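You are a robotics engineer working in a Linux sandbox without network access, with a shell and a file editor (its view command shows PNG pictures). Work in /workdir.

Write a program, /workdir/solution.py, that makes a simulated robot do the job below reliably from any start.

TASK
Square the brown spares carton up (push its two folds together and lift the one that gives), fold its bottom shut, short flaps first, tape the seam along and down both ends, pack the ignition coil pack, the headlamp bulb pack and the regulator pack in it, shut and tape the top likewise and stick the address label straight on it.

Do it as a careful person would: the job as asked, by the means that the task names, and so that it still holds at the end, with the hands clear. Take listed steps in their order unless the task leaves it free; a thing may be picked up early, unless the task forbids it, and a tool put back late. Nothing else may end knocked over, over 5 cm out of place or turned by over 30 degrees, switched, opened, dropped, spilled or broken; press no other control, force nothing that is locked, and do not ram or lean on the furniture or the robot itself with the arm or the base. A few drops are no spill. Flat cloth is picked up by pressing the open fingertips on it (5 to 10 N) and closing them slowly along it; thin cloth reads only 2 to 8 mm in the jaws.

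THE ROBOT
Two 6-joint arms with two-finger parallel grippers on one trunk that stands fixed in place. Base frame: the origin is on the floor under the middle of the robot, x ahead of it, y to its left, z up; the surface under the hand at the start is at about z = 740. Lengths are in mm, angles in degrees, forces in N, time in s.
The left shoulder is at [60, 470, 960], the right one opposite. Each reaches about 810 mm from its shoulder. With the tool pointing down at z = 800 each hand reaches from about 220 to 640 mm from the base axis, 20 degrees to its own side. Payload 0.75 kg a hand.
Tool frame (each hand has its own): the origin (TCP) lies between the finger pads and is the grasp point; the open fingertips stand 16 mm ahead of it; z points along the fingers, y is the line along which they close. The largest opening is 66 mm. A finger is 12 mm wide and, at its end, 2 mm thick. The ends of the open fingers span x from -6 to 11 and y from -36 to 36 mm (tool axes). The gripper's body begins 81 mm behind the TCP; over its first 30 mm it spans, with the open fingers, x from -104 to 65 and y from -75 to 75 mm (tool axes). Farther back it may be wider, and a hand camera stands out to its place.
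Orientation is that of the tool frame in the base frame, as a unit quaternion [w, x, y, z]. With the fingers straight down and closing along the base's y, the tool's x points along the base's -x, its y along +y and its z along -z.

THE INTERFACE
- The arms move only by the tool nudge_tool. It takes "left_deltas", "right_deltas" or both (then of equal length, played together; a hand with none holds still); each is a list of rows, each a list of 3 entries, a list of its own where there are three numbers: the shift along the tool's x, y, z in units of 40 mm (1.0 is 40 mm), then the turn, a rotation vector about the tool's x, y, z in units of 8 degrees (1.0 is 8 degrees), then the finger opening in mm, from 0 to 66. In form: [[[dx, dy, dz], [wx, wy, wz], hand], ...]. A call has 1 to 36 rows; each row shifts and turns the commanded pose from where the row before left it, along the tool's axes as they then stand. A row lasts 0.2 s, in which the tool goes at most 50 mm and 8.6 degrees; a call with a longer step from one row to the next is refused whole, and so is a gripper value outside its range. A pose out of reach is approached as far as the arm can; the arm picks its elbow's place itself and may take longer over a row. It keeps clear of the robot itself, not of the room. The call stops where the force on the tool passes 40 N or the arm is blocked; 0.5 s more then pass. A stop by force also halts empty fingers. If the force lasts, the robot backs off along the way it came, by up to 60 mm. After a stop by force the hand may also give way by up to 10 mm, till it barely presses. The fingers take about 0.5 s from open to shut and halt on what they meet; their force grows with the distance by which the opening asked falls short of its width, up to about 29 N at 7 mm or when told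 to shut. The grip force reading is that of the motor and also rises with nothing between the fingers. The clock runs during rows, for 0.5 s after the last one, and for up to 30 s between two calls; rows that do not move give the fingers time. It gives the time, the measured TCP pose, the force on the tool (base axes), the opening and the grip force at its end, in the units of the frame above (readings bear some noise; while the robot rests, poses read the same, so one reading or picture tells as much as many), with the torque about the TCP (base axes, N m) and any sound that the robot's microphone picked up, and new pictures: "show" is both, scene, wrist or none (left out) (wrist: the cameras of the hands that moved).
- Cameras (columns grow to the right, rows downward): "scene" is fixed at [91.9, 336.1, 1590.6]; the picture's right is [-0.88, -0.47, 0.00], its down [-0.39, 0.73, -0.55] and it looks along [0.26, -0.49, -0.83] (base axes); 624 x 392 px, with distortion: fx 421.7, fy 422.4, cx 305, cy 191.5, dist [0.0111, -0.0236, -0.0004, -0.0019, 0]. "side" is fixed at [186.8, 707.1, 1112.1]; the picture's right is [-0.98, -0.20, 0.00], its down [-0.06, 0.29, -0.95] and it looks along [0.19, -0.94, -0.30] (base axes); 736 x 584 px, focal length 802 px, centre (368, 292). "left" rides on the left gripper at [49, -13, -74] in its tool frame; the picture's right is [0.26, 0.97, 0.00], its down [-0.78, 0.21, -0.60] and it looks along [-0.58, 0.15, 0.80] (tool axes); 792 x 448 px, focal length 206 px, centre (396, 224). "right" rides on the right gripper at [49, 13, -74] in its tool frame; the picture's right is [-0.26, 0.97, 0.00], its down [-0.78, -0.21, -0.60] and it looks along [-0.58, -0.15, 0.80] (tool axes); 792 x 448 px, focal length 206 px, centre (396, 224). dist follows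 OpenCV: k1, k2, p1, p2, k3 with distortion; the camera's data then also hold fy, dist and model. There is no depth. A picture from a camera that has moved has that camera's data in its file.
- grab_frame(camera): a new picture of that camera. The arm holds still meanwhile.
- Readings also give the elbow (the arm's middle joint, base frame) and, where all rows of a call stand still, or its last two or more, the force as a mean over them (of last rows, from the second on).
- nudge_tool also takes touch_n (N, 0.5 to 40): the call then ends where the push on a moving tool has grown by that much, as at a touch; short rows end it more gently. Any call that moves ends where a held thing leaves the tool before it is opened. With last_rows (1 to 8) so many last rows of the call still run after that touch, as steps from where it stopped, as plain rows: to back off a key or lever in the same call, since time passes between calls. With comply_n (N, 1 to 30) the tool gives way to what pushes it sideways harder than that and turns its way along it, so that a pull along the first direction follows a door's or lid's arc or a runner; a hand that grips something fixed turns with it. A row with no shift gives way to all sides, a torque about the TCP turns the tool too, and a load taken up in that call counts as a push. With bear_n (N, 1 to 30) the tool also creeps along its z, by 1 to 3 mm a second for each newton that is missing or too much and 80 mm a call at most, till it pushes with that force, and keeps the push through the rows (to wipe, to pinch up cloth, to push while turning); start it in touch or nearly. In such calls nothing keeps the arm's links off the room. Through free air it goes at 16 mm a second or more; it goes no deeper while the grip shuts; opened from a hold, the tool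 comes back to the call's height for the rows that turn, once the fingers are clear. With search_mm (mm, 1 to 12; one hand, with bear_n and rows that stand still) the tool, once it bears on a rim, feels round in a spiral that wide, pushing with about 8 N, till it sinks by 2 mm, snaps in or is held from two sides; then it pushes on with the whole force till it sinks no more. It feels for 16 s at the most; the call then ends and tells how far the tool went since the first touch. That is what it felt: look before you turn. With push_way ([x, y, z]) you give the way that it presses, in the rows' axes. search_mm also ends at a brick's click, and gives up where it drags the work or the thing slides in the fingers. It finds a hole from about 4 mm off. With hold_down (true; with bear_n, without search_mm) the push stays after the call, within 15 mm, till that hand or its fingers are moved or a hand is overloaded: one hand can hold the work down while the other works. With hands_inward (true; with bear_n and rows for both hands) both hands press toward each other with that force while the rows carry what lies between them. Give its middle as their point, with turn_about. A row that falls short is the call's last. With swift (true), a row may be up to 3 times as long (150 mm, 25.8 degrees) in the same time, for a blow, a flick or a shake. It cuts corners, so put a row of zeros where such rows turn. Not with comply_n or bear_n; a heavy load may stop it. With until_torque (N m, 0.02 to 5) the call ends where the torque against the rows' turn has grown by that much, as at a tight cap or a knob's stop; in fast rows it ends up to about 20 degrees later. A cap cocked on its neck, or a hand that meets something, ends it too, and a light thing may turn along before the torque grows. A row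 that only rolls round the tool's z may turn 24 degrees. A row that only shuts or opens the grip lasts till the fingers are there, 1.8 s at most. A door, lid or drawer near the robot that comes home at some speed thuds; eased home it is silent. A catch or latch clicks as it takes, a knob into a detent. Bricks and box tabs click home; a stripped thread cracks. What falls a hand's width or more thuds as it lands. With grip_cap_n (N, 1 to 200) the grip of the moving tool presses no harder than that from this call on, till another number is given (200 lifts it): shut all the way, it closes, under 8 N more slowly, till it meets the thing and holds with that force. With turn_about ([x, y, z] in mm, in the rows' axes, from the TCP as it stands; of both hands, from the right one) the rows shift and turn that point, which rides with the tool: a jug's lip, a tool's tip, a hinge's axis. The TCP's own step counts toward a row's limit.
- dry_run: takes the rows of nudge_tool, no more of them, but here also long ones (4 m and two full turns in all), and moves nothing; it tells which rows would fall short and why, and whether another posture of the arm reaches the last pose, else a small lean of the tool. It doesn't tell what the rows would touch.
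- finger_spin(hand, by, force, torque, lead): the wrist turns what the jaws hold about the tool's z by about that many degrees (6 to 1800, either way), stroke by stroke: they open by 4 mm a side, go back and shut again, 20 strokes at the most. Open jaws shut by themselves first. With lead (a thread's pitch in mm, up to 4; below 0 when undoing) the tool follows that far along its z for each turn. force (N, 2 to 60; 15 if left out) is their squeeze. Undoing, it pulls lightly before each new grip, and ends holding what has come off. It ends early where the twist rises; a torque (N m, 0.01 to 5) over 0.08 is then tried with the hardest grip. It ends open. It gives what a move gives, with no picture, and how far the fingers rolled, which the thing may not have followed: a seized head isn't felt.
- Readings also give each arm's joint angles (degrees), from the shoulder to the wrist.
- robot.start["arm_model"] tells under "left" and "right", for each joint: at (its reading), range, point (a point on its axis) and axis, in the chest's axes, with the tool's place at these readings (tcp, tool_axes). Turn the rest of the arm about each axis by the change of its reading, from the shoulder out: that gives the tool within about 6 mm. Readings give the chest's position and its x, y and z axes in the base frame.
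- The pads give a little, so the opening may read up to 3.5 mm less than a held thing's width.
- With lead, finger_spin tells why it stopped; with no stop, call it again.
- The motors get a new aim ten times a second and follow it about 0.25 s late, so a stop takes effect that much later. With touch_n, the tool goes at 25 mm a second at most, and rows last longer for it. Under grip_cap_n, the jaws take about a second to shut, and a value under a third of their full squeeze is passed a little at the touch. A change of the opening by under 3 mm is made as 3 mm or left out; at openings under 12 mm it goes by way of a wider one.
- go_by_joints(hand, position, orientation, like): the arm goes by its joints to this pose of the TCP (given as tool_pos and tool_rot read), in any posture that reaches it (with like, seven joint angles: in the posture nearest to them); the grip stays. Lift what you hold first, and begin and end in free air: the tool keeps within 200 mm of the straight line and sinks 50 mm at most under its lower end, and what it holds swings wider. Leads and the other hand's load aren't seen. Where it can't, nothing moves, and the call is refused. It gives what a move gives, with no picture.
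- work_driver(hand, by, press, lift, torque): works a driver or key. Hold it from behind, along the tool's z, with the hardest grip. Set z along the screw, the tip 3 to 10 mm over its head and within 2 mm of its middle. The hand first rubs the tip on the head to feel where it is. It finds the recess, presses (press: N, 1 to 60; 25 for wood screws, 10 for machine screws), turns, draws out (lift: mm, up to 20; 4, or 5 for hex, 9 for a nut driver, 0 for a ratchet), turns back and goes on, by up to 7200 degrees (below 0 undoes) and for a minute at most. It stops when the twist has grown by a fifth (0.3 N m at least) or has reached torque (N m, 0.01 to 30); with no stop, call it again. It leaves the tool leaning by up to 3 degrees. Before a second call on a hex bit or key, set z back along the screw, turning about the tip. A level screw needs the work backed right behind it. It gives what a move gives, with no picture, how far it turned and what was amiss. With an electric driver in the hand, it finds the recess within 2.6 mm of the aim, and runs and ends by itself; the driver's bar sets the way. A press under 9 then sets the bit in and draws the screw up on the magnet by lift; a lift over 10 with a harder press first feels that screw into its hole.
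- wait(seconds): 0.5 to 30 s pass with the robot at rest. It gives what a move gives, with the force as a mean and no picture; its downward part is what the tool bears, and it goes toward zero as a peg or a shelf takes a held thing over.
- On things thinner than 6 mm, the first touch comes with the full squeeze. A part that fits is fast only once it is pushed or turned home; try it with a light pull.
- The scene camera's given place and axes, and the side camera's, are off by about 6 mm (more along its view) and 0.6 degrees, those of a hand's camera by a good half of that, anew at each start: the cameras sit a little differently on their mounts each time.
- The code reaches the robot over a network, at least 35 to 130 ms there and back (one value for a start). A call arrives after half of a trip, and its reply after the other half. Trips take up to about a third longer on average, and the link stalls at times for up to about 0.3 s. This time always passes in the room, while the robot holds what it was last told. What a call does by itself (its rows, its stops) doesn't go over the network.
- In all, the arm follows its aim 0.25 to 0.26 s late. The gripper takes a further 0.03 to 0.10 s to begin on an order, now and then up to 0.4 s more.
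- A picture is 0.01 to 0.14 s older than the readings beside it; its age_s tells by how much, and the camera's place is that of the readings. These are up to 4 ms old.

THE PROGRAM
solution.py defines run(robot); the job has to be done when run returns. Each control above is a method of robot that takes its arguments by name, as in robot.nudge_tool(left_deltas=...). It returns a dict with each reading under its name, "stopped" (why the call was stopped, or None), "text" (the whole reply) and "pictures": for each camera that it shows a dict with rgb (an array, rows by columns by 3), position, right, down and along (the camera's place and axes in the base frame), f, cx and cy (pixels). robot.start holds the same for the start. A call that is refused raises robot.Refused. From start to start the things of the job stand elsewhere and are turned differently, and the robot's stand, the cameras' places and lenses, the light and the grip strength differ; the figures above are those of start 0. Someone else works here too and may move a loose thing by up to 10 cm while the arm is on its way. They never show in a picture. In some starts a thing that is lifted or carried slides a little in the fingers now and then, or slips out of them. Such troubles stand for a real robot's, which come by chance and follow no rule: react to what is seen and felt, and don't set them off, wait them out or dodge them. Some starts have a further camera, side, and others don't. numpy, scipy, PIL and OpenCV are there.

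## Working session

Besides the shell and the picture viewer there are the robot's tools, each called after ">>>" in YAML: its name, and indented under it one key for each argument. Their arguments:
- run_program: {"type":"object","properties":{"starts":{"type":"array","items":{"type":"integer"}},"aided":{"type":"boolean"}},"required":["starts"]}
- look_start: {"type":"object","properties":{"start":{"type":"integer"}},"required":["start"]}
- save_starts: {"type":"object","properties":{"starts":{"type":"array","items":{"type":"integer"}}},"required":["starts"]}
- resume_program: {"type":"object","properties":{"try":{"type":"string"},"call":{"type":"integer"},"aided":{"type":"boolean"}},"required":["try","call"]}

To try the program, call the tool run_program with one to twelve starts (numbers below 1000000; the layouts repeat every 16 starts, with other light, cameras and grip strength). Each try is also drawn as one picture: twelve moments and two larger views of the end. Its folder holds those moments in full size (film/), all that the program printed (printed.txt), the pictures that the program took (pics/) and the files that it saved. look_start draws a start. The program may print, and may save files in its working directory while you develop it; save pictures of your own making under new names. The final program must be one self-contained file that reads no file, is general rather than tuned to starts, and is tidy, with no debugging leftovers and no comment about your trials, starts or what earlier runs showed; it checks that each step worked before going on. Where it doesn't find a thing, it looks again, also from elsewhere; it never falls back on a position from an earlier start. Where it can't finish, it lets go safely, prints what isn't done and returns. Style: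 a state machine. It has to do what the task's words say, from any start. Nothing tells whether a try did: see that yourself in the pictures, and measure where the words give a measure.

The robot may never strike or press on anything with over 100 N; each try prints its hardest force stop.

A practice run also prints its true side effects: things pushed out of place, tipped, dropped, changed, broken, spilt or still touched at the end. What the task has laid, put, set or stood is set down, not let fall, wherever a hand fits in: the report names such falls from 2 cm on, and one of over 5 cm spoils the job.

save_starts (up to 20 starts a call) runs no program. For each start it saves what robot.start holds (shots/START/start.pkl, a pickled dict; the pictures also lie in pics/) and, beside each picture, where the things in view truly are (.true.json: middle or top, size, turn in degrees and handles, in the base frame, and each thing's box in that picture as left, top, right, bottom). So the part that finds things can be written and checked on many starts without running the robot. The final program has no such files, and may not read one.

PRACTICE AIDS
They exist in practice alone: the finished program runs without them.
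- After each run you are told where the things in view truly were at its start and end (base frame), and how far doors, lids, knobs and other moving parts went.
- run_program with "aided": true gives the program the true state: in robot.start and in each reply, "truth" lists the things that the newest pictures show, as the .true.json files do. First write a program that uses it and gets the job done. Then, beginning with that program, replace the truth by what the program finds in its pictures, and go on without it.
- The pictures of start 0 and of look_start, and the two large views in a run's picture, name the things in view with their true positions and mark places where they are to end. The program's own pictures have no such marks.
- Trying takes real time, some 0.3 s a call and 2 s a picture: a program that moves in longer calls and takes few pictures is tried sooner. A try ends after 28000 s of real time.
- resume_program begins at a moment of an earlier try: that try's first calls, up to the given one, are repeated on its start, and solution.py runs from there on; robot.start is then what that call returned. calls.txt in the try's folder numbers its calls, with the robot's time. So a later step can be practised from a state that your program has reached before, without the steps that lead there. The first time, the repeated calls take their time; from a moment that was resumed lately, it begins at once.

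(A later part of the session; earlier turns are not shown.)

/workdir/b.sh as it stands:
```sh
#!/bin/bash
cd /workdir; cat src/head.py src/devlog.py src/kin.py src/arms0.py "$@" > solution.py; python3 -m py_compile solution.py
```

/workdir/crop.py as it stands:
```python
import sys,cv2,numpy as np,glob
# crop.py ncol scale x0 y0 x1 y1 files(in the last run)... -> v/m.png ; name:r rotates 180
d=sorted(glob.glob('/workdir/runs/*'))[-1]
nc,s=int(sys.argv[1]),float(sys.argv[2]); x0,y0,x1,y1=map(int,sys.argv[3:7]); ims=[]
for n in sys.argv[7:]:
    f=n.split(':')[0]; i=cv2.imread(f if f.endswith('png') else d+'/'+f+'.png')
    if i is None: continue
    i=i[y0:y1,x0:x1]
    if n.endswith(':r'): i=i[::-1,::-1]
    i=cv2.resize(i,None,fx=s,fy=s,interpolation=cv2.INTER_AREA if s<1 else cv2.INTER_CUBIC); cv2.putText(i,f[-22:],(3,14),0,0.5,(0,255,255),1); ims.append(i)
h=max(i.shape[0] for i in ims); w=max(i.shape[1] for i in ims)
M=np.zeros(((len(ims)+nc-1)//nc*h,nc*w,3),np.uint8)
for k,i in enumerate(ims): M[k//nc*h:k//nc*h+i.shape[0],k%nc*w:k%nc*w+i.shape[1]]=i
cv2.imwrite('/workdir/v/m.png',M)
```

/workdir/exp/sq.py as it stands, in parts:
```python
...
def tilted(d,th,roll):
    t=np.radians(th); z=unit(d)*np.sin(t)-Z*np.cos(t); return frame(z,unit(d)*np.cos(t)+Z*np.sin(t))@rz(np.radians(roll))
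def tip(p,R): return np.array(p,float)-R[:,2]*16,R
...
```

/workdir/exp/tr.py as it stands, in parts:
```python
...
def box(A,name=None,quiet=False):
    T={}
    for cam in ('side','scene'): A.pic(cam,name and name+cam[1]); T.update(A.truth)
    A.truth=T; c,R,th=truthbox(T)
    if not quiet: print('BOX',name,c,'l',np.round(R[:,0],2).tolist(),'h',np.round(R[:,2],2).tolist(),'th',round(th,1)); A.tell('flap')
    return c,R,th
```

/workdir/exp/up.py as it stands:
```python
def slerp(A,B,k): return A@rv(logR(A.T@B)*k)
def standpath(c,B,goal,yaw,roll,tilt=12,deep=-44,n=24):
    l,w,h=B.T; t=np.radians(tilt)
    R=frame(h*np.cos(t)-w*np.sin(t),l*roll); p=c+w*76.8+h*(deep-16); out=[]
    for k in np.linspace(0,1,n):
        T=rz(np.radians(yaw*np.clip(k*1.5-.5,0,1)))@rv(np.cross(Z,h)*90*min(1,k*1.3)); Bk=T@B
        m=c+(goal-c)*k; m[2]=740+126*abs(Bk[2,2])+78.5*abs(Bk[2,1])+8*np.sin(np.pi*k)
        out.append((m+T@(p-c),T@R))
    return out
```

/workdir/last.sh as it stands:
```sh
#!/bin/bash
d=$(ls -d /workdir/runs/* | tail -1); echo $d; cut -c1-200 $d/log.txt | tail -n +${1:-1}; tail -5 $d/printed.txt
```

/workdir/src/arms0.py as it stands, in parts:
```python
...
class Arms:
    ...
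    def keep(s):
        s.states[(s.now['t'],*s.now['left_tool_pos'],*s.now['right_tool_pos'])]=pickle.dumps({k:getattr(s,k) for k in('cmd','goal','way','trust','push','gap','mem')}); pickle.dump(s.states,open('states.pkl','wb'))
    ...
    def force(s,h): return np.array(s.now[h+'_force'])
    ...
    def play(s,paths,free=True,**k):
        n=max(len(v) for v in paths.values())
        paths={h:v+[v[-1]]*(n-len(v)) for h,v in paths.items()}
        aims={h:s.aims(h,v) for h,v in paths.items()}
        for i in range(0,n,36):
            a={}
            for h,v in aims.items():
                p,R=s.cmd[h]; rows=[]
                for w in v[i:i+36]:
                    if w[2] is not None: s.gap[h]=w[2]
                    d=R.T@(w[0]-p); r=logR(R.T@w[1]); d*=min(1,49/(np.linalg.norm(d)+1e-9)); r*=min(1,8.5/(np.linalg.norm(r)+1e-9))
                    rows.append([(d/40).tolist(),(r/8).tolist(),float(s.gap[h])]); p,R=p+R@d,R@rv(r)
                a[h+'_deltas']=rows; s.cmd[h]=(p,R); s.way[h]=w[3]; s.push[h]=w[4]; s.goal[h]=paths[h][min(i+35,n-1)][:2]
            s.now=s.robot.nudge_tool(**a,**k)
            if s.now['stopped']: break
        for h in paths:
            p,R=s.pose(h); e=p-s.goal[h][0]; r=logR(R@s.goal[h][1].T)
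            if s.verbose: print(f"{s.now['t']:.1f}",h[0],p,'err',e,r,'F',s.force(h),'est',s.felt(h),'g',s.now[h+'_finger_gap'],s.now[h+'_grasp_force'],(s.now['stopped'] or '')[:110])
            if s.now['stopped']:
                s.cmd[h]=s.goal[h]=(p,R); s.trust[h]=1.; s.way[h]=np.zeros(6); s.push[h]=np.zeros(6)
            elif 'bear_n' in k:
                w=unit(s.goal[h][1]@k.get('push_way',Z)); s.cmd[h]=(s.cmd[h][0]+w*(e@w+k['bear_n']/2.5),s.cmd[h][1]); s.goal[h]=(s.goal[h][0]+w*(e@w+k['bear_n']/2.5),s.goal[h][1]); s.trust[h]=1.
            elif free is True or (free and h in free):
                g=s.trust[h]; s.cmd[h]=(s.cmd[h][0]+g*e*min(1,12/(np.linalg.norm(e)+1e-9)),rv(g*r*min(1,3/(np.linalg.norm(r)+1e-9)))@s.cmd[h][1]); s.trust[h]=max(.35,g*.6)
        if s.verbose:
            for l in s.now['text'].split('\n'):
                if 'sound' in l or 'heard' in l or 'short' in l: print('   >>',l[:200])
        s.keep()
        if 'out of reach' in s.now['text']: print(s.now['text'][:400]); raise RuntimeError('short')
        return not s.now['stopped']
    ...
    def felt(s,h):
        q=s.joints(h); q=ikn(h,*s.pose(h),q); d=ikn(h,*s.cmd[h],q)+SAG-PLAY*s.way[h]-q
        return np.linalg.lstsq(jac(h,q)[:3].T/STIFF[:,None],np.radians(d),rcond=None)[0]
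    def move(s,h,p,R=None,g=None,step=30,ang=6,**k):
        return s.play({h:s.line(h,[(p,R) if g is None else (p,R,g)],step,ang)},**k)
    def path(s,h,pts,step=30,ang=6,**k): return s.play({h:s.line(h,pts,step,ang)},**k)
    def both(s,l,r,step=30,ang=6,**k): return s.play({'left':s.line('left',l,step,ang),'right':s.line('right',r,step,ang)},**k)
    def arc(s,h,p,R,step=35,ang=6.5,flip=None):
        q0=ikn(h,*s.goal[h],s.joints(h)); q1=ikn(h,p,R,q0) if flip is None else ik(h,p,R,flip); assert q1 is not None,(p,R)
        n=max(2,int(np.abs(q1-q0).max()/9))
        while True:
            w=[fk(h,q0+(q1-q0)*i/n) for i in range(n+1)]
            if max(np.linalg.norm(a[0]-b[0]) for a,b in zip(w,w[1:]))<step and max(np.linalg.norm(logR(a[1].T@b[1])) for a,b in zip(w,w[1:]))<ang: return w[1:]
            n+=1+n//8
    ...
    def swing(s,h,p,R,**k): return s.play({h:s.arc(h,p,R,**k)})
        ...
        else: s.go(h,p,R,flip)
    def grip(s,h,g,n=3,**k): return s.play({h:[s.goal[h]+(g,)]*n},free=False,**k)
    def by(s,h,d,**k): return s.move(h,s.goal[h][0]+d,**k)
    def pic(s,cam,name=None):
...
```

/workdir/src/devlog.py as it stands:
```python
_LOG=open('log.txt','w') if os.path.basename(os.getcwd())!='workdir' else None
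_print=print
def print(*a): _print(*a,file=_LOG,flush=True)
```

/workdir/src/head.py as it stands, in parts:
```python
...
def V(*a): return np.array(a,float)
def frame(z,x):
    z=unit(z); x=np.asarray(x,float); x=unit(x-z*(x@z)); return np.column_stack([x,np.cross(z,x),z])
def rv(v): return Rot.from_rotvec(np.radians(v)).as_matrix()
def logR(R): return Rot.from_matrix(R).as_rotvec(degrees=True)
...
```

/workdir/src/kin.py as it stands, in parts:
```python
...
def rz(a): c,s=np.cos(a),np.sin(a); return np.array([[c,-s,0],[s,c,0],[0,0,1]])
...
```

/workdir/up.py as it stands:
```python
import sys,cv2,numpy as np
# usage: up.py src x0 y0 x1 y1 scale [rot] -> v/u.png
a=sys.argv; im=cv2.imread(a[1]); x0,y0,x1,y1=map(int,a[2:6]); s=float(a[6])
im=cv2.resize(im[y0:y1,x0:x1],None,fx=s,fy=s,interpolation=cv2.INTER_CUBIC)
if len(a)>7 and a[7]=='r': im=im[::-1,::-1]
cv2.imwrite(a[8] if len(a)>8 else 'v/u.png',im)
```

```bash
cd /workdir && cat >> exp/up.py <<'E'
def stand(A,c,B,goal,yaw=-90):
    h='right'; P=standpath(c,B,goal,yaw,1); p,R=P[0]
    A.grip(h,50,1); A.swing(h,p-R[:,2]*120+Z*110,R,flip=False); A.move(h,p-R[:,2]*110); A.move(h,p-B[:,2]*105); box(A,'t0')
    A.move(h,p,step=15); A.grip(h,0,5,grip_cap_n=15); box(A,'t1')
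    A.play({h:P[:12]}); box(A,'t2'); A.play({h:P[12:]},free=False); box(A,'t3')
    A.grip(h,40); A.by(h,Z*130); box(A,'t4')
E
cat > exp/e1.py <<'E'
def run(robot):
    A=Arms(robot); u=-Y
    c,B,th=box(A,'a')
    stand(A,c,B,V(420,-80,0))
E
./b.sh exp/sq.py exp/tr.py exp/up.py exp/e1.py
```

```text
(no output)
```

>>> resume_program:
  try: "023_start0"
  call: 37
  aided: true

```text
start 0: the program ran to its end; ended at 71 s after 22 calls; force stops 0; side effects: none; picture: runs/025_start0/film.png
truly, at the start (base frame, mm): brown spares carton middle [387.0, -150.0, 742.0], turned -90.0 degrees; ignition coil pack middle [332.0, 198.0, 770.0], turned -90.0 degrees; brown spares carton inside top [342.0, -150.0, 818.0], turned -90.0 degrees; headlamp bulb pack middle [287.0, 90.0, 771.0], turned -90.0 degrees; regulator pack middle [377.0, 90.0, 767.0], turned -90.0 degrees; address label middle [506.0, 120.0, 815.0], turned -90.0 degrees; small goods board middle [332.0, 130.0, 744.0], turned -90.0 degrees; label feeder middle [532.0, 120.0, 777.0], turned -90.0 degrees; brown spares carton left bottom flap middle [302.0, -115.0, 748.0], turned to 0.0 degrees (shut 90.0, open 0.0); brown spares carton front bottom flap middle [298.0, -150.0, 742.0], turned to 0.0 degrees (shut 90.0, open 0.0); brown spares carton left wall middle [387.0, -115.0, 748.0], turned to 2.0 degrees (shut 90.0, open 0.0); brown spares carton left top flap middle [472.0, -115.0, 748.0], turned to 0.0 degrees (shut 90.0, open 0.0); brown spares carton back bottom flap middle [298.0, -300.0, 751.0], turned to 0.0 degrees (shut 90.0, open 0.0); brown spares carton back wall middle [387.0, -300.0, 751.0], turned to 178.0 degrees (shut 90.0, open 0.0); brown spares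 carton front top flap middle [476.0, -150.0, 742.0], turned to 0.0 degrees (shut 90.0, open 0.0); brown spares carton back top flap middle [476.0, -300.0, 751.0], turned to 0.0 degrees (shut 90.0, open 0.0)
truly, at the end (base frame, mm): brown spares carton middle [363.0, -28.0, 866.0], turned -163.0 degrees; ignition coil pack middle [332.0, 198.0, 770.0], turned -90.0 degrees; brown spares carton inside top [385.0, -102.0, 911.0], turned -163.0 degrees; headlamp bulb pack middle [287.0, 90.0, 771.0], turned -90.0 degrees; regulator pack middle [371.0, 86.0, 767.0], turned -87.0 degrees; address label middle [506.0, 120.0, 815.0], turned -90.0 degrees; brown spares carton back bottom flap middle [395.0, -179.0, 955.0], turned to -0.2 degrees (shut 90.0, open 0.0); brown spares carton left bottom flap middle [486.0, -71.0, 951.0], turned to 0.0 degrees (shut 90.0, open 0.0); brown spares carton front bottom flap middle [363.0, -28.0, 955.0], turned to 0.1 degrees (shut 90.0, open 0.0); brown spares carton right bottom flap middle [272.0, -136.0, 951.0], turned to -0.0 degrees (shut 90.0, open 0.0); brown spares carton back wall middle [395.0, -179.0, 866.0], turned to 95.2 degrees (shut 90.0, open 0.0); brown spares carton left wall middle [486.0, -71.0, 866.0], turned to 84.8 degrees (shut 90.0, open 0.0); brown spares carton right wall middle [272.0, -136.0, 866.0], turned to 84.8 degrees (shut 90.0, open 0.0); small goods board middle [332.0, 130.0, 744.0], turned -90.0 degrees; brown spares carton back top flap middle [395.0, -178.0, 778.0], turned to 0.3 degrees (shut 90.0, open 0.0); brown spares carton left top flap middle [486.0, -71.0, 782.0], turned to 0.1 degrees (shut 90.0, open 0.0)
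truly, parts that move: brown spares carton left bottom flap turns from 90 (shut) to 0 (open) degrees: 0 at the start, 0 to 0 on the way, 0 at the end; brown spares carton front bottom flap turns from 90 (shut) to 0 (open) degrees: 0 at the start, 0 to 0.1 on the way, 0.1 at the end; brown spares carton left wall turns from 90 (shut) to 0 (open) degrees: 2 at the start, 2 to 86.2 on the way, 84.8 at the end; brown spares carton left top flap turns from 90 (shut) to 0 (open) degrees: 0 at the start, 0 to 0.1 on the way, 0.1 at the end; brown spares carton back bottom flap turns from 90 (shut) to 0 (open) degrees: 0 at the start, -6.8 to 0 on the way, -0.2 at the end; brown spares carton back wall turns from 90 (shut) to 0 (open) degrees: 178 at the start, 93.8 to 178 on the way, 95.2 at the end; brown spares carton front top flap turns from 90 (shut) to 0 (open) degrees: 0 at the start, 0 to 0.6 on the way, 0.6 at the end; brown spares carton back top flap turns from 90 (shut) to 0 (open) degrees: 0 at the start, -7 to 0.3 on the way, 0.3 at the end
```

```bash
cd /workdir && ./last.sh; python3 crop.py 3 0.55 0 0 736 584 t0i t1i t2i t3i t4i t4c
```

```text
/workdir/runs/025_start0
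resumed (np.float64(0.5000000000000924), '/workdir/runs/023_start0/states.pkl')
BOX a [ 386.2 -267.2  818.5] l [-0.02, -1.0, -0.0] h [1.0, -0.02, 0.0] th 84.2
   TRUTH back B:0; back T:0; front T:0; right B:-0; right T:-0
49.4 r [ 386.8 -395.   991.6] err [-1.2 -2.4 -0.5] [0.  0.1 0.2] F [ 2.1 -0.3 -4.5] est [ 0.7  1.  -0.8] g 50.0 0.0 
55.2 r [ 209.7 -268.8 1033.9] err [ 0.8 -4.   3.7] [-0.1 -0.3 -0.1] F [-0.3  7.4 -1.2] est [ 1.2  1.8 -2.5] g 50.0 0.0 
56.5 r [ 217.9 -264.   916.6] err [-0.7  0.9 -1.6] [-0.2  0.   0.1] F [-2.9  1.3  4.1] est [ 1.2 -0.1  0.3] g 50.0 0.0 
57.3 r [ 220.6 -264.7  895.4] err [-0.6  0.2  0.1] [-0.2 -0.1  0.4] F [-1.2  0.4  4. ] est [ 1.6 -0.2 -0.6] g 50.0 0.0 
BOX t0 [ 386.3 -267.2  818.5] l [-0.01, -1.0, -0.0] h [1.0, -0.01, 0.0] th 84.2
   TRUTH back B:0; back T:0; front B:0; left B:0; left T:0; right B:-0
59.6 r [ 326.6 -263.1  893.3] err [ 0.4  3.4 -2. ] [0.1 0.2 0.3] F [-2.8 -5.6  4.2] est [-2.2 -1.5  1.4] g 50.0 0.1 
61.2 r [ 326.  -268.4  894.6] err [-0.2 -1.9 -0.7] [-0.4  0.4 -0.3] F [ 0.2  3.6 -8.8] est [1.3 1.3 1. ] g 15.0 0.4 
BOX t1 [ 386.2 -267.   818.8] l [-0.02, -1.0, 0.0] h [1.0, -0.02, -0.01] th 84.1
   TRUTH back B:-2; back T:0; front B:0; front T:0; left B:0; left T:0; right B:-0; right T:-0
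64.3 r [ 431.3 -191.2  988.5] err [ 0.8 -2.9 -0.5] [-0.1 -0.1 -0.3] F [-6.1 -7.1 -0.5] est [-1.1  0.4  1. ] g 3.6 14.9 
BOX t2 [ 403.3 -209.3  893.9] l [-0.37, -0.92, 0.11] h [0.54, -0.31, -0.78] th 86.1
   TRUTH back B:-6; back T:0; front B:0; left B:0; left T:0; right B:-0; right T:-0
67.5 r [ 425.9 -161.1  935.8] err [ 7.3 -4.3  9.8] [ 0.6 -1.2  0.5] F [ 8.5  2.1 10.2] est [ 0.3  3.8 -9.1] g 5.2 17.8 
BOX t3 [381.  -90.3 866.2] l [-0.95, -0.3, -0.0] h [-0.0, 0.0, -1.0] th 86.2
   TRUTH back B:-7; back T:-7; front B:0; left B:0; left T:0; right B:-0; right T:-0
68.8 r [ 424.8 -155.1  939.1] err [ 6.2  1.7 13.1] [ 1.4 -1.8 -0.3] F [-1.8 -2.2 16.2] est [-1.1  0.7 -9.4] g 39.8 0.1 
70.5 r [ 419.  -156.8 1048.8] err [ 0.4 -0.  -7.2] [-0.6  0.6  0.1] F [-6.2 -6.  -4.2] est [-0.8 -1.   5.5] g 40.4 0.1 
BOX t4 [ 379.  -103.6  866.2] l [-0.96, -0.29, -0.0] h [0.0, -0.0, -1.0] th 84.8
   TRUTH back B:-0; back T:0; front B:0; left B:0; left T:0; right B:-0
```

View /workdir/v/m.png

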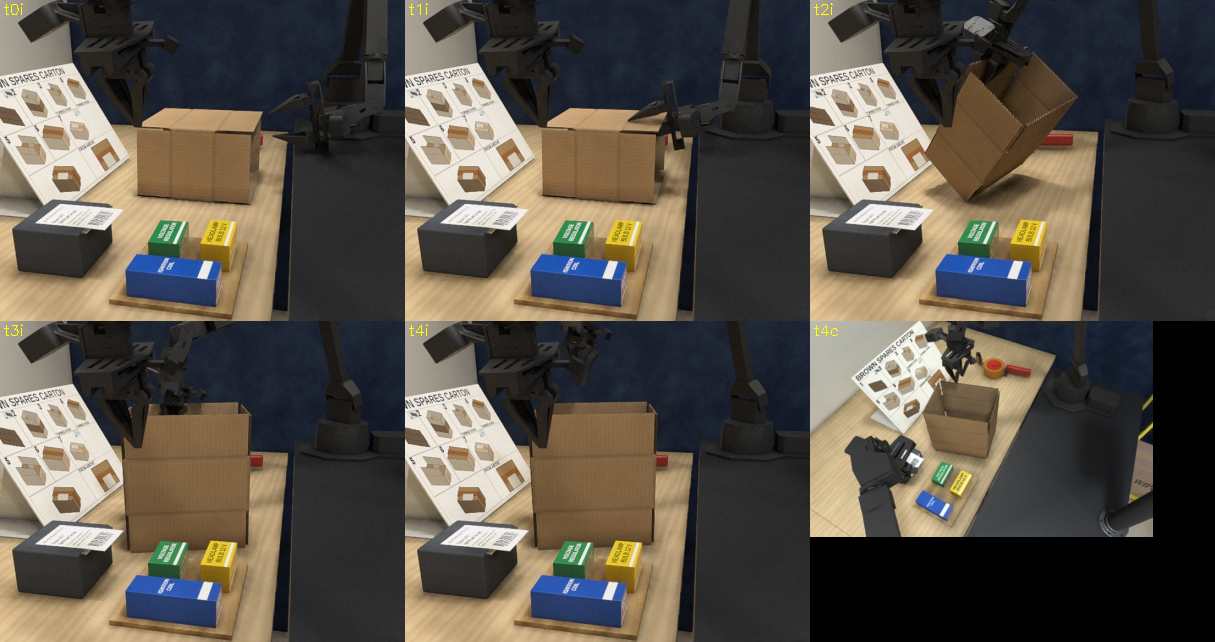

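```bash
cd /workdir
tail -3 runs/025_start0/calls.txt
cat > exp/e1.py <<'E'
def run(robot):
    A=Arms(robot); h='right'
    c,B,th=box(A,'a'); l,w,_=B.T
    hinge=c+l*111.7+Z*47
    def at(a,r=50,off=5): a=np.radians(a); return tip(hinge+r*(Z*np.cos(a)-l*np.sin(a))+off*(l*np.cos(a)+Z*np.sin(a)),tilted(-l,12,0))+(0,)
    p,R,_=at(0,50,25); A.grip(h,0,1); A.swing(h,p+Z*70,R); A.move(h,p)
    for a,b in((0,15),(15,40),(40,70),(70,95),(95,125)):
        A.path(h,[at(t) for t in np.linspace(a,b,5)],free=False); box(A,f'f{b}')
    A.by(h,Z*140); box(A,'f0')
E
./b.sh exp/sq.py exp/tr.py exp/up.py exp/e1.py
```

```text
57 70.5 s nudge_tool
58 70.5 s grab_frame
59 70.6 s grab_frame
```

>>> resume_program:
  try: "025_start0"
  call: 59
  aided: true

```text
start 0: the program ran to its end; ended at 91 s after 23 calls; force stops 0; side effects: none; picture: runs/026_start0/film.png
truly, at the start (base frame, mm): brown spares carton middle [387.0, -150.0, 742.0], turned -90.0 degrees; ignition coil pack middle [332.0, 198.0, 770.0], turned -90.0 degrees; brown spares carton inside top [342.0, -150.0, 818.0], turned -90.0 degrees; headlamp bulb pack middle [287.0, 90.0, 771.0], turned -90.0 degrees; regulator pack middle [377.0, 90.0, 767.0], turned -90.0 degrees; address label middle [506.0, 120.0, 815.0], turned -90.0 degrees; small goods board middle [332.0, 130.0, 744.0], turned -90.0 degrees; label feeder middle [532.0, 120.0, 777.0], turned -90.0 degrees; brown spares carton left bottom flap middle [302.0, -115.0, 748.0], turned to 0.0 degrees (shut 90.0, open 0.0); brown spares carton front bottom flap middle [298.0, -150.0, 742.0], turned to 0.0 degrees (shut 90.0, open 0.0); brown spares carton left wall middle [387.0, -115.0, 748.0], turned to 2.0 degrees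 (shut 90.0, open 0.0); brown spares carton left top flap middle [472.0, -115.0, 748.0], turned to 0.0 degrees (shut 90.0, open 0.0); brown spares carton back bottom flap middle [298.0, -300.0, 751.0], turned to 0.0 degrees (shut 90.0, open 0.0); brown spares carton back wall middle [387.0, -300.0, 751.0], turned to 178.0 degrees (shut 90.0, open 0.0); brown spares carton front top flap middle [476.0, -150.0, 742.0], turned to 0.0 degrees (shut 90.0, open 0.0); brown spares carton back top flap middle [476.0, -300.0, 751.0], turned to 0.0 degrees (shut 90.0, open 0.0)
truly, at the end (base frame, mm): brown spares carton middle [428.0, -15.0, 866.0], turned -161.0 degrees; ignition coil pack middle [332.0, 198.0, 770.0], turned -90.0 degrees; brown spares carton inside top [453.0, -88.0, 911.0], turned -161.0 degrees; headlamp bulb pack middle [287.0, 90.0, 771.0], turned -90.0 degrees; regulator pack middle [371.0, 86.0, 767.0], turned -87.0 degrees; address label middle [506.0, 120.0, 815.0], turned -90.0 degrees; brown spares carton right bottom flap middle [339.0, -126.0, 951.0], turned to 1.4 degrees (shut 90.0, open 0.0); brown spares carton back bottom flap middle [461.0, -166.0, 955.0], turned to -0.2 degrees (shut 90.0, open 0.0); brown spares carton front bottom flap middle [428.0, -15.0, 955.0], turned to 0.1 degrees (shut 90.0, open 0.0); brown spares carton right wall middle [338.0, -126.0, 866.0], turned to 83.4 degrees (shut 90.0, open 0.0); brown spares carton back wall middle [461.0, -166.0, 866.0], turned to 96.6 degrees (shut 90.0, open 0.0); brown spares carton left bottom flap middle [550.0, -55.0, 951.0], turned to 0.0 degrees (shut 90.0, open 0.0); brown spares carton right top flap middle [338.0, -126.0, 782.0], turned to -0.0 degrees (shut 90.0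, open 0.0); small goods board middle [332.0, 130.0, 744.0], turned -90.0 degrees; label feeder middle [532.0, 120.0, 777.0], turned -90.0 degrees; brown spares carton left wall middle [550.0, -55.0, 866.0], turned to 83.4 degrees (shut 90.0, open 0.0)
truly, parts that move: brown spares carton left bottom flap turns from 90 (shut) to 0 (open) degrees: 0 at the start, 0 to 0 on the way, 0 at the end; brown spares carton front bottom flap turns from 90 (shut) to 0 (open) degrees: 0 at the start, 0 to 0.1 on the way, 0.1 at the end; brown spares carton left wall turns from 90 (shut) to 0 (open) degrees: 2 at the start, 2 to 86.2 on the way, 83.4 at the end; brown spares carton left top flap turns from 90 (shut) to 0 (open) degrees: 0 at the start, 0 to 0.1 on the way, 0.1 at the end; brown spares carton back bottom flap turns from 90 (shut) to 0 (open) degrees: 0 at the start, -6.8 to 0 on the way, -0.2 at the end; brown spares carton back wall turns from 90 (shut) to 0 (open) degrees: 178 at the start, 93.8 to 178 on the way, 96.6 at the end; brown spares carton front top flap turns from 90 (shut) to 0 (open) degrees: 0 at the start, 0 to 0.6 on the way, 0.6 at the end; brown spares carton back top flap turns from 90 (shut) to 0 (open) degrees: 0 at the start, -7 to 0.3 on the way, 0.3 at the end
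```

```bash
cd /workdir && ./last.sh; python3 crop.py 3 0.55 0 0 736 584 f15i f40i f70i f95i f125i f0i
```

```text
/workdir/runs/026_start0
resumed (np.float64(0.8000000000000398), '/workdir/runs/025_start0/states.pkl')
BOX a [ 379.  -103.6  866.2] l [-0.96, -0.29, -0.0] h [0.0, -0.0, -1.0] th 84.8
   TRUTH back B:-0; back T:0; front B:0; left B:0; left T:0; right B:-0
72.2 r [ 417.6 -155.8 1054.9] err [-1.   1.  -1.1] [ 0.1  0.3 -0.1] F [ 6.3  5.  -0.6] est [ 0.4 -0.5  0.7] g 10.4 0.0 
79.2 r [ 243.6 -144.3 1047. ] err [-1.5  0.2 -1.7] [-0.2  0.  -0. ] F [4.5 9.2 3.5] est [-0.  -0.5  1.4] g 0.0 13.3 
80.3 r [ 245.8 -145.4  980.4] err [ 0.7 -0.9  1.7] [-0.1  0.   0.2] F [-0.8  0.5  3.1] est [ 0.7  1.4 -2.2] g 0.0 13.1 
81.9 r [ 275.  -133.6  978.4] err [-1.8  1.2  0.1] [ 0.1  0.4 -0.2] F [-5.1 -7.9 -1.3] est [ 1.5  0.  -0.3] g 0.0 13.7 
BOX f15 [401.5 -99.8 866.3] l [-0.95, -0.31, 0.0] h [-0.0, -0.0, -1.0] th 84.4
   TRUTH back B:-0; back T:0; front B:0; front T:1; left B:0; right B:1; right T:-0
83.6 r [ 294.  -126.9  968.4] err [-2.1  2.  -1.9] [ 0.1  0.4 -0.1] F [-6.8 -8.  -2.5] est [ 0.6 -1.3  2. ] g 0.0 13.4 
BOX f40 [420.5 -95.9 866.3] l [-0.95, -0.31, 0.0] h [-0.0, -0.0, -1.0] th 84.0
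   TRUTH back B:-0; back T:0; front B:0; front T:1; left B:0; right B:1; right T:-0
85.4 r [ 309.9 -123.6  949.6] err [-2.4  0.3 -1. ] [-0.2  0.1  0.2] F [-5.4 -6.7 -0.4] est [0.8 0.  0.3] g 0.0 13.1 
BOX f70 [436.  -92.  866.3] l [-0.95, -0.31, 0.0] h [-0.0, -0.0, -1.0] th 83.6
   TRUTH back B:-0; back T:0; front B:0; front T:1; left B:0; right B:1; right T:-0
87.1 r [ 315.8 -123.5  928. ] err [-1.3 -1.  -1.4] [-0.1  0.   0.3] F [-0.2  1.5  4.7] est [-0.5 -0.8  1.8] g 0.0 13.4 
BOX f95 [443.4 -90.8 866.3] l [-0.95, -0.32, 0.0] h [-0.0, -0.0, -1.0] th 83.4
   TRUTH back B:-0; back T:0; front B:0; front T:1; left B:0; right B:2; right T:-0
88.8 r [ 310.4 -124.5  902.4] err [-0.5 -0.1 -1.8] [-0.1 -0.1 -0.4] F [ 0.5 -0.3  4. ] est [-0.8 -0.6  1.8] g 0.0 13.4 
BOX f125 [444.3 -90.5 866.3] l [-0.95, -0.32, 0.0] h [-0.0, -0.0, -1.0] th 83.4
   TRUTH back B:-0; back T:0; front B:0; front T:1; left B:0; right B:2; right T:-0
90.5 r [ 308.8 -123.3 1040.6] err [-2.1  1.1 -3.6] [-0.1  0.7 -0.2] F [ 0.8  0.5 -4.6] est [ 0.8 -0.8  3.1] g 0.0 12.8 
BOX f0 [444.2 -90.5 866.2] l [-0.95, -0.32, 0.0] h [-0.0, -0.0, -1.0] th 83.4
   TRUTH back B:-0; front B:0; left B:0; right B:1; right T:-0
```

View /workdir/v/m.png

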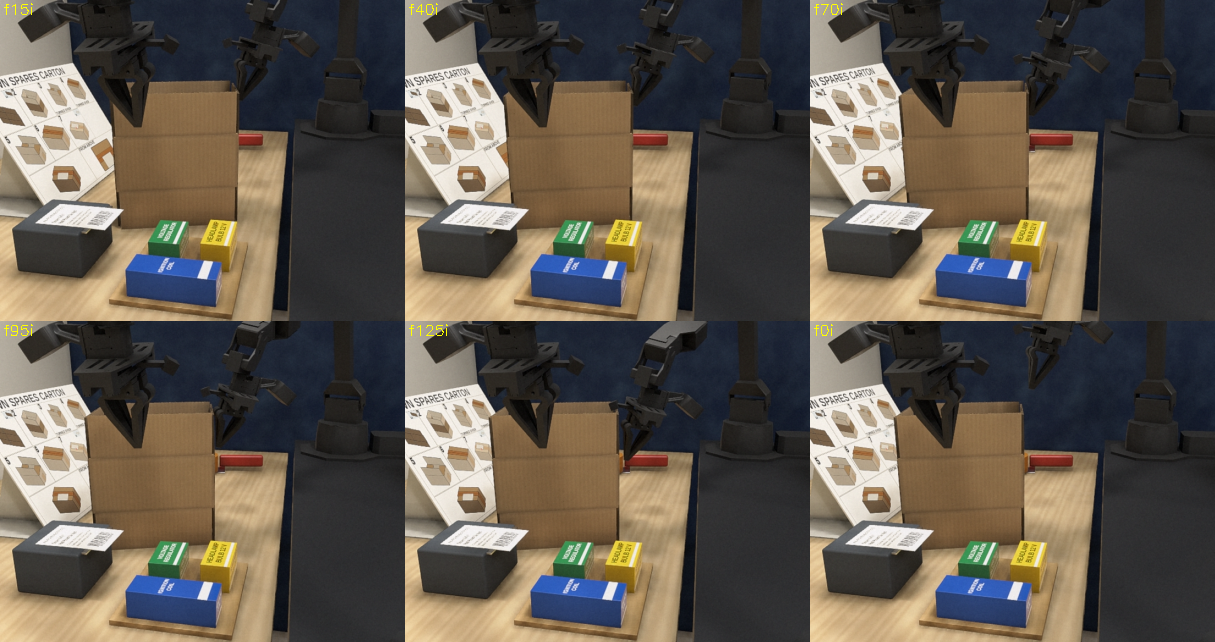

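```bash
cd /workdir && python3 - <<'E'
s=open('src/arms0.py').read()
old=s[s.index("    def grip(s,h"):s.index("    def by(s,h")]
s=s.replace(old,"""    def grip(s,h,g,n=1,**k):
        hs=[h] if isinstance(h,str) else h
        for h in hs: s.gap[h]=g
        s.now=s.robot.nudge_tool(**{h+'_deltas':[[[0,0,0],[0,0,0],float(g)]]*n for h in hs},**k); s.keep()
        if s.verbose: print(f"{s.now['t']:.1f} grip",[(s.now[h+'_finger_gap'],s.now[h+'_grasp_force']) for h in hs],s.now['stopped'] or '')
""")
s=s.replace("print(f\"{s.now['t']:.1f}\",h[0],p,'err',e,r,'F',s.force(h),'est',s.felt(h),'g',s.now[h+'_finger_gap'],s.now[h+'_grasp_force'],(s.now['stopped'] or '')[:110])","print(f\"{s.now['t']:.1f}\",h[0],I(p),'err',I(e),'est',I(s.felt(h)),'g',s.now[h+'_finger_gap'],(s.now['stopped'] or '')[:110])")
s="def I(v): return ' '.join(str(int(round(x))) for x in v)\n"+s
open('src/arms0.py','w').write(s)
E
cat > exp/up.py <<'E'
def slerp(A,B,k): return A@rv(logR(A.T@B)*k)
def standpath(c,B,goal,yaw,roll,tilt=8,deep=-44,n=24):
    l,w,h=B.T; t=np.radians(tilt)
    R=frame(h*np.cos(t)-w*np.sin(t),l*roll); p=c+w*76.8+h*(deep-16); out=[]
    for k in np.linspace(0,1,n):
        T=rz(np.radians(yaw*np.clip(k*2-1,0,1)))@rv(np.cross(Z,h)*90*min(1,k*1.6)); Bk=T@B
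        m=c+(goal-c)*np.clip(k*1.5-.5,0,1); m[2]=740+126*abs(Bk[2,2])+78.5*abs(Bk[2,1])+25*k
        out.append((m+T@(p-c),T@R))
    return out
def stand(A,c,B,goal,yaw=-90):
    h='right'; P=standpath(c,B,goal,yaw,1); p,R=P[0]
    A.grip(h,50); A.swing(h,p-R[:,2]*120+Z*110,R,flip=False); A.path(h,[(p-R[:,2]*110,),(p-B[:,2]*105,)])
    A.move(h,p,step=15); A.grip(h,0,grip_cap_n=15); box(A,'t1')
    A.play({h:P}); box(A,'t2'); A.by(h,-Z*27,step=5,free=False); box(A,'t3')
    A.grip(h,30); A.by(h,Z*130)
E
cat > exp/fl.py <<'E'
def shorts(A,c,l,zh):
    """l: unit vector to the right-hand end; zh: height of the short flaps' creases"""
    def at(s,a,r=50,off=5,tilt=None):
        e=l*s; t=np.radians(a); tilt=np.interp(a,(0,60,110),(22,18,5)) if tilt is None else tilt
        return tip(V(*c[:2],zh)+e*111.7+r*(Z*np.cos(t)-e*np.sin(t))+off*(e*np.cos(t)+Z*np.sin(t)),tilted(-e,tilt,0))+(0,)
    A.grip(('left','right'),0)
    A.play({h:A.arc(h,at(s,0,50,25)[0]+Z*70,at(s,0)[1],flip=False) for h,s in(('left',-1),('right',1))})
    A.both([at(-1,0,50,25)],[at(1,0,50,25)])
    for a,b in((0,30),(30,60),(60,90),(90,115)):
        T=np.linspace(a,b,6); A.both([at(-1,t) for t in T],[at(1,t) for t in T],free=False); box(A,f'f{b}')
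    A.both([(A.goal['left'][0]+Z*150-l*30,)],[(A.goal['right'][0]+Z*150+l*30,)]); box(A,'f0')
E
cat > exp/e1.py <<'E'
def run(robot):
    A=Arms(robot)
    c,B,th=box(A,'a'); stand(A,c,B,V(370,-100,0),0)
    c,B,th=box(A,'b'); shorts(A,c,B[:,0],c[2]+47)
E
./b.sh exp/sq.py exp/tr.py exp/up.py exp/fl.py exp/e1.py
```

```text
(no output)
```

>>> resume_program:
  try: "023_start0"
  call: 37
  aided: true

```text
start 0: the program crashed; ended at 58 s after 5 calls; force stops 0; side effects: none; picture: runs/027_start0/film.png
truly, at the start (base frame, mm): brown spares carton middle [387.0, -150.0, 742.0], turned -90.0 degrees; ignition coil pack middle [332.0, 198.0, 770.0], turned -90.0 degrees; brown spares carton inside top [342.0, -150.0, 818.0], turned -90.0 degrees; headlamp bulb pack middle [287.0, 90.0, 771.0], turned -90.0 degrees; regulator pack middle [377.0, 90.0, 767.0], turned -90.0 degrees; address label middle [506.0, 120.0, 815.0], turned -90.0 degrees; small goods board middle [332.0, 130.0, 744.0], turned -90.0 degrees; label feeder middle [532.0, 120.0, 777.0], turned -90.0 degrees; brown spares carton left bottom flap middle [302.0, -115.0, 748.0], turned to 0.0 degrees (shut 90.0, open 0.0); brown spares carton front bottom flap middle [298.0, -150.0, 742.0], turned to 0.0 degrees (shut 90.0, open 0.0); brown spares carton left wall middle [387.0, -115.0, 748.0], turned to 2.0 degrees (shut 90.0, open 0.0); brown spares carton left top flap middle [472.0, -115.0, 748.0], turned to 0.0 degrees (shut 90.0, open 0.0); brown spares carton back bottom flap middle [298.0, -300.0, 751.0], turned to 0.0 degrees (shut 90.0, open 0.0); brown spares carton back wall middle [387.0, -300.0, 751.0], turned to 178.0 degrees (shut 90.0, open 0.0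); brown spares carton front top flap middle [476.0, -150.0, 742.0], turned to 0.0 degrees (shut 90.0, open 0.0); brown spares carton back top flap middle [476.0, -300.0, 751.0], turned to 0.0 degrees (shut 90.0, open 0.0)
truly, at the end (base frame, mm): brown spares carton middle [386.0, -260.0, 742.0], turned -91.0 degrees; ignition coil pack middle [332.0, 198.0, 770.0], turned -90.0 degrees; brown spares carton inside top [342.0, -259.0, 818.0], turned -91.0 degrees; headlamp bulb pack middle [287.0, 90.0, 771.0], turned -90.0 degrees; regulator pack middle [371.0, 86.0, 767.0], turned -87.0 degrees; address label middle [506.0, 120.0, 815.0], turned -90.0 degrees; brown spares carton back bottom flap middle [297.0, -273.0, 895.0], turned to 0.0 degrees (shut 90.0, open 0.0); brown spares carton left bottom flap middle [303.0, -154.0, 819.0], turned to 0.0 degrees (shut 90.0, open 0.0); brown spares carton back wall middle [386.0, -275.0, 895.0], turned to 95.8 degrees (shut 90.0, open 0.0); brown spares carton right bottom flap middle [300.0, -378.0, 818.0], turned to -0.0 degrees (shut 90.0, open 0.0); brown spares carton front bottom flap middle [298.0, -258.0, 742.0], turned to 0.1 degrees (shut 90.0, open 0.0); brown spares carton left wall middle [388.0, -155.0, 819.0], turned to 84.2 degrees (shut 90.0, open 0.0); brown spares carton right wall middle [385.0, -379.0, 818.0], turned to 84.2 degrees (shut 90.0, open 0.0); brown spares carton back top flap middle [475.0, -276.0, 895.0], turned to 0.0 degrees (shut 90.0, open 0.0); small goods board middle [332.0, 130.0, 744.0], turned -90.0 degrees; brown spares carton left top flap middle [473.0, -157.0, 819.0], turned to 0.0 degrees (shut 90.0, open 0.0)
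truly, parts that move: brown spares carton left bottom flap turns from 90 (shut) to 0 (open) degrees: 0 at the start, 0 to 0 on the way, 0 at the end; brown spares carton front bottom flap turns from 90 (shut) to 0 (open) degrees: 0 at the start, 0 to 0.1 on the way, 0.1 at the end; brown spares carton left wall turns from 90 (shut) to 0 (open) degrees: 2 at the start, 2 to 84.2 on the way, 84.2 at the end; brown spares carton left top flap turns from 90 (shut) to 0 (open) degrees: 0 at the start, 0 to 0 on the way, 0 at the end; brown spares carton back bottom flap turns from 90 (shut) to 0 (open) degrees: 0 at the start, 0 to 0 on the way, 0 at the end; brown spares carton back wall turns from 90 (shut) to 0 (open) degrees: 178 at the start, 95.8 to 178 on the way, 95.8 at the end; brown spares carton front top flap turns from 90 (shut) to 0 (open) degrees: 0 at the start, 0 to 0.2 on the way, 0.2 at the end; brown spares carton back top flap turns from 90 (shut) to 0 (open) degrees: 0 at the start, 0 to 0 on the way, 0 at the end
Traceback (most recent call last):
  File "solution.py", line 268, in run
    c,B,th=box(A,'a'); stand(A,c,B,V(370,-100,0),0)
                       ~~~~~^^^^^^^^^^^^^^^^^^^^^^^
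  File "solution.py", line 251, in stand
    A.grip(h,50); A.swing(h,p-R[:,2]*120+Z*110,R,flip=False); A.path(h,[(p-R[:,2]*110,),(p-B[:,2]*105,)])
                                                              ~~~~~~^^^^^^^^^^^^^^^^^^^^^^^^^^^^^^^^^^^^^
  File "solution.py", line 140, in path
    def path(s,h,pts,step=30,ang=6,**k): return s.play({h:s.line(h,pts,step,ang)},**k)
                                                ~~~~~~^^^^^^^^^^^^^^^^^^^^^^^^^^^^^^^^
  File "solution.py", line 123, in play
    if 'out of reach' in s.now['text']: print(s.now['text'][:400]); raise RuntimeError('short')
                                                                    ^^^^^^^^^^^^^^^^^^^^^^^^^^^
RuntimeError: short
```

```bash
cd /workdir && ./last.sh; python3 crop.py 3 1.3 170 30 450 280 bc f30c f60c f90c f115c f0c
```

```text
/workdir/runs/027_start0
resumed (np.float64(0.5000000000000924), '/workdir/runs/023_start0/states.pkl')
BOX a [ 386.2 -267.2  818.5] l [-0.02, -1.0, -0.0] h [1.0, -0.02, 0.0] th 84.2
   TRUTH back B:0; back T:0; front T:0; right B:-0; right T:-0
49.6 grip [(50.0, 0.0)] 
56.1 r 207 -267 1024 err 0 -2 2 est 2 2 -2 g 50.0 
57.7 r 219 -264 900 err -2 0 5 est 6 1 -2 g 50.0 
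   >> right hand out of reach, approached as far as the arm can: row 5 (row 5: the arm would meet the robot's body; short by 6.0 mm and 0.0 degrees)
t: 57.7
left_tool_pos: [376.9, 204.3, 999.6]
left_tool_rot: [-0.003, -0.001, 0.996, -0.086]
left_force: [-1.1, 1.5, -0.7]
left_wrist_torque: [-0.04, -0.01, -0.01]
left_finger_gap: 0.0
left_grasp_force: 21.8
left_joint angles: [36.1, 7.5, 0.0, 92.7, 8.5, 74.3, 34.2]
left_elbow: [139.1, 412.0, 1250.1]
right_tool_pos: [219.4, -264.4, 899.9]
right_tool_rot: [0.462, -0.532, 0.535, -0.466]
right_force: 
                                                ~~~~~~^^^^^^^^^^^^^^^^^^^^^^^^^^^^^^^^
  File "solution.py", line 123, in play
    if 'out of reach' in s.now['text']: print(s.now['text'][:400]); raise RuntimeError('short')
                                                                    ^^^^^^^^^^^^^^^^^^^^^^^^^^^
RuntimeError: short[ WARN:0@0.013] global loadsave.cpp:275 findDecoder imread_('/workdir/runs/027_start0/bc.png'): can't open/read file: check file path/integrity
[ WARN:0@0.013] global loadsave.cpp:275 findDecoder imread_('/workdir/runs/027_start0/f30c.png'): can't open/read file: check file path/integrity
[ WARN:0@0.013] global loadsave.cpp:275 findDecoder imread_('/workdir/runs/027_start0/f60c.png'): can't open/read file: check file path/integrity
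[ WARN:0@0.013] global loadsave.cpp:275 findDecoder imread_('/workdir/runs/027_start0/f90c.png'): can't open/read file: check file path/integrity
[ WARN:0@0.013] global loadsave.cpp:275 findDecoder imread_('/workdir/runs/027_start0/f115c.png'): can't open/read file: check file path/integrity
[ WARN:0@0.013] global loadsave.cpp:275 findDecoder imread_('/workdir/runs/027_start0/f0c.png'): can't open/read file: check file path/integrity
Traceback (most recent call last):
  File "/workdir/crop.py", line 11, in <module>
    h=max(i.shape[0] for i in ims); w=max(i.shape[1] for i in ims)
ValueError: max() iterable argument is empty
```

View /workdir/v/m.png

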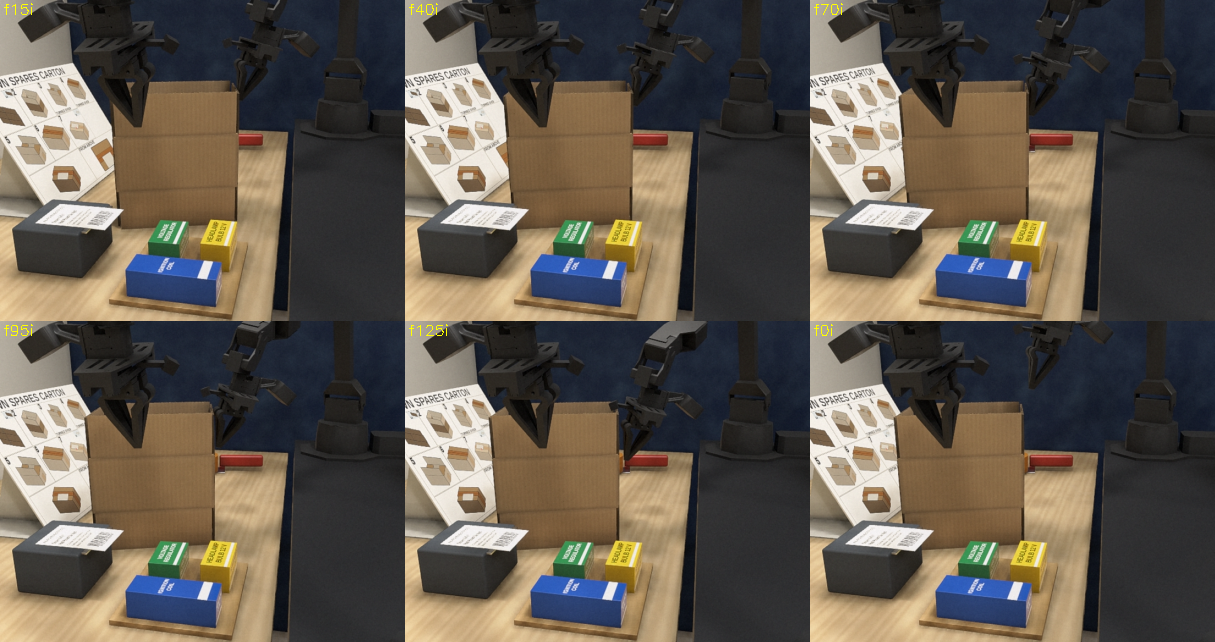

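```bash
cd /workdir && sed -i 's/tilt=8,deep/tilt=15,deep/; s/(p-B\[:,2\]\*105,)/(p-B[:,2]*100+Z*6,)/' exp/up.py && sed -i "s/print(s.now\['text'\]\[:400\]); raise/raise/" src/arms0.py && ./b.sh exp/sq.py exp/tr.py exp/up.py exp/fl.py exp/e1.py; rm v/m.png
```

```text
(no output)
```

>>> resume_program:
  try: "023_start0"
  call: 37
  aided: true

```text
start 0: the program crashed; ended at 71 s after 16 calls; force stops 0; side effects: pk carton back bottom is still touched; picture: runs/028_start0/film.png
truly, at the start (base frame, mm): brown spares carton middle [387.0, -150.0, 742.0], turned -90.0 degrees; ignition coil pack middle [332.0, 198.0, 770.0], turned -90.0 degrees; brown spares carton inside top [342.0, -150.0, 818.0], turned -90.0 degrees; headlamp bulb pack middle [287.0, 90.0, 771.0], turned -90.0 degrees; regulator pack middle [377.0, 90.0, 767.0], turned -90.0 degrees; address label middle [506.0, 120.0, 815.0], turned -90.0 degrees; small goods board middle [332.0, 130.0, 744.0], turned -90.0 degrees; label feeder middle [532.0, 120.0, 777.0], turned -90.0 degrees; brown spares carton left bottom flap middle [302.0, -115.0, 748.0], turned to 0.0 degrees (shut 90.0, open 0.0); brown spares carton front bottom flap middle [298.0, -150.0, 742.0], turned to 0.0 degrees (shut 90.0, open 0.0); brown spares carton left wall middle [387.0, -115.0, 748.0], turned to 2.0 degrees (shut 90.0, open 0.0); brown spares carton left top flap middle [472.0, -115.0, 748.0], turned to 0.0 degrees (shut 90.0, open 0.0); brown spares carton back bottom flap middle [298.0, -300.0, 751.0], turned to 0.0 degrees (shut 90.0, open 0.0); brown spares carton back wall middle [387.0, -300.0, 751.0], turned to 178.0 degrees (shut 90.0, open 0.0); brown spares carton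 front top flap middle [476.0, -150.0, 742.0], turned to 0.0 degrees (shut 90.0, open 0.0); brown spares carton back top flap middle [476.0, -300.0, 751.0], turned to 0.0 degrees (shut 90.0, open 0.0)
truly, at the end (base frame, mm): brown spares carton middle [298.0, -122.0, 905.0], turned -84.0 degrees; ignition coil pack middle [332.0, 198.0, 770.0], turned -90.0 degrees; brown spares carton inside top [380.0, -100.0, 930.0], turned -84.0 degrees; headlamp bulb pack middle [287.0, 90.0, 771.0], turned -90.0 degrees; regulator pack middle [371.0, 86.0, 767.0], turned -87.0 degrees; address label middle [506.0, 120.0, 815.0], turned -90.0 degrees; brown spares carton back bottom flap middle [459.0, -117.0, 977.0], turned to 1.4 degrees (shut 90.0, open 0.0); brown spares carton back wall middle [447.0, -159.0, 900.0], turned to 106.8 degrees (shut 90.0, open 0.0); brown spares carton left bottom flap middle [376.0, -2.0, 924.0], turned to 0.0 degrees (shut 90.0, open 0.0); brown spares carton left wall middle [363.0, -42.0, 850.0], turned to 73.2 degrees (shut 90.0, open 0.0); brown spares carton right bottom flap middle [395.0, -199.0, 1028.0], turned to -0.0 degrees (shut 90.0, open 0.0); brown spares carton front bottom flap middle [311.0, -80.0, 982.0], turned to 0.1 degrees (shut 90.0, open 0.0); brown spares carton right wall middle [382.0, -239.0, 955.0], turned to 73.2 degrees (shut 90.0, open 0.0); brown spares carton back top flap middle [433.0, -201.0, 823.0], turned to 1.0 degrees (shut 90.0, open 0.0); brown spares carton left top flap middle [350.0, -83.0, 776.0], turned to 0.0 degrees (shut 90.0, open 0.0); brown spares carton right top flap middle [369.0, -279.0, 881.0], turned to -0.0 degrees (shut 90.0, open 0.0)
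truly, parts that move: brown spares carton left bottom flap turns from 90 (shut) to 0 (open) degrees: 0 at the start, 0 to 0 on the way, 0 at the end; brown spares carton front bottom flap turns from 90 (shut) to 0 (open) degrees: 0 at the start, 0 to 0.1 on the way, 0.1 at the end; brown spares carton left wall turns from 90 (shut) to 0 (open) degrees: 2 at the start, 2 to 84.2 on the way, 73.2 at the end; brown spares carton left top flap turns from 90 (shut) to 0 (open) degrees: 0 at the start, 0 to 0 on the way, 0 at the end; brown spares carton back bottom flap turns from 90 (shut) to 0 (open) degrees: 0 at the start, -8.9 to 1.4 on the way, 1.4 at the end; brown spares carton back wall turns from 90 (shut) to 0 (open) degrees: 178 at the start, 95.8 to 178 on the way, 106.8 at the end; brown spares carton front top flap turns from 90 (shut) to 0 (open) degrees: 0 at the start, 0 to 1.1 on the way, 1.1 at the end; brown spares carton back top flap turns from 90 (shut) to 0 (open) degrees: 0 at the start, 0 to 1 on the way, 1 at the end
Traceback (most recent call last):
  File "solution.py", line 268, in run
    c,B,th=box(A,'a'); stand(A,c,B,V(370,-100,0),0)
                       ~~~~~^^^^^^^^^^^^^^^^^^^^^^^
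  File "solution.py", line 254, in stand
    A.grip(h,30); A.by(h,Z*130)
                  ~~~~^^^^^^^^^
  File "solution.py", line 171, in by
    def by(s,h,d,**k): return s.move(h,s.goal[h][0]+d,**k)
                              ~~~~~~^^^^^^^^^^^^^^^^^^^^^^
  File "solution.py", line 139, in move
    return s.play({h:s.line(h,[(p,R) if g is None else (p,R,g)],step,ang)},**k)
           ~~~~~~^^^^^^^^^^^^^^^^^^^^^^^^^^^^^^^^^^^^^^^^^^^^^^^^^^^^^^^^^^^^^^
  File "solution.py", line 98, in play
    aims={h:s.aims(h,v) for h,v in paths.items()}
            ~~~~~~^^^^^
  File "solution.py", line 90, in aims
    if margin(n)<1: print('!! reach',h,j,len(path),w[0],n); raise RuntimeError('reach')
                                                            ^^^^^^^^^^^^^^^^^^^^^^^^^^^
RuntimeError: reach
```

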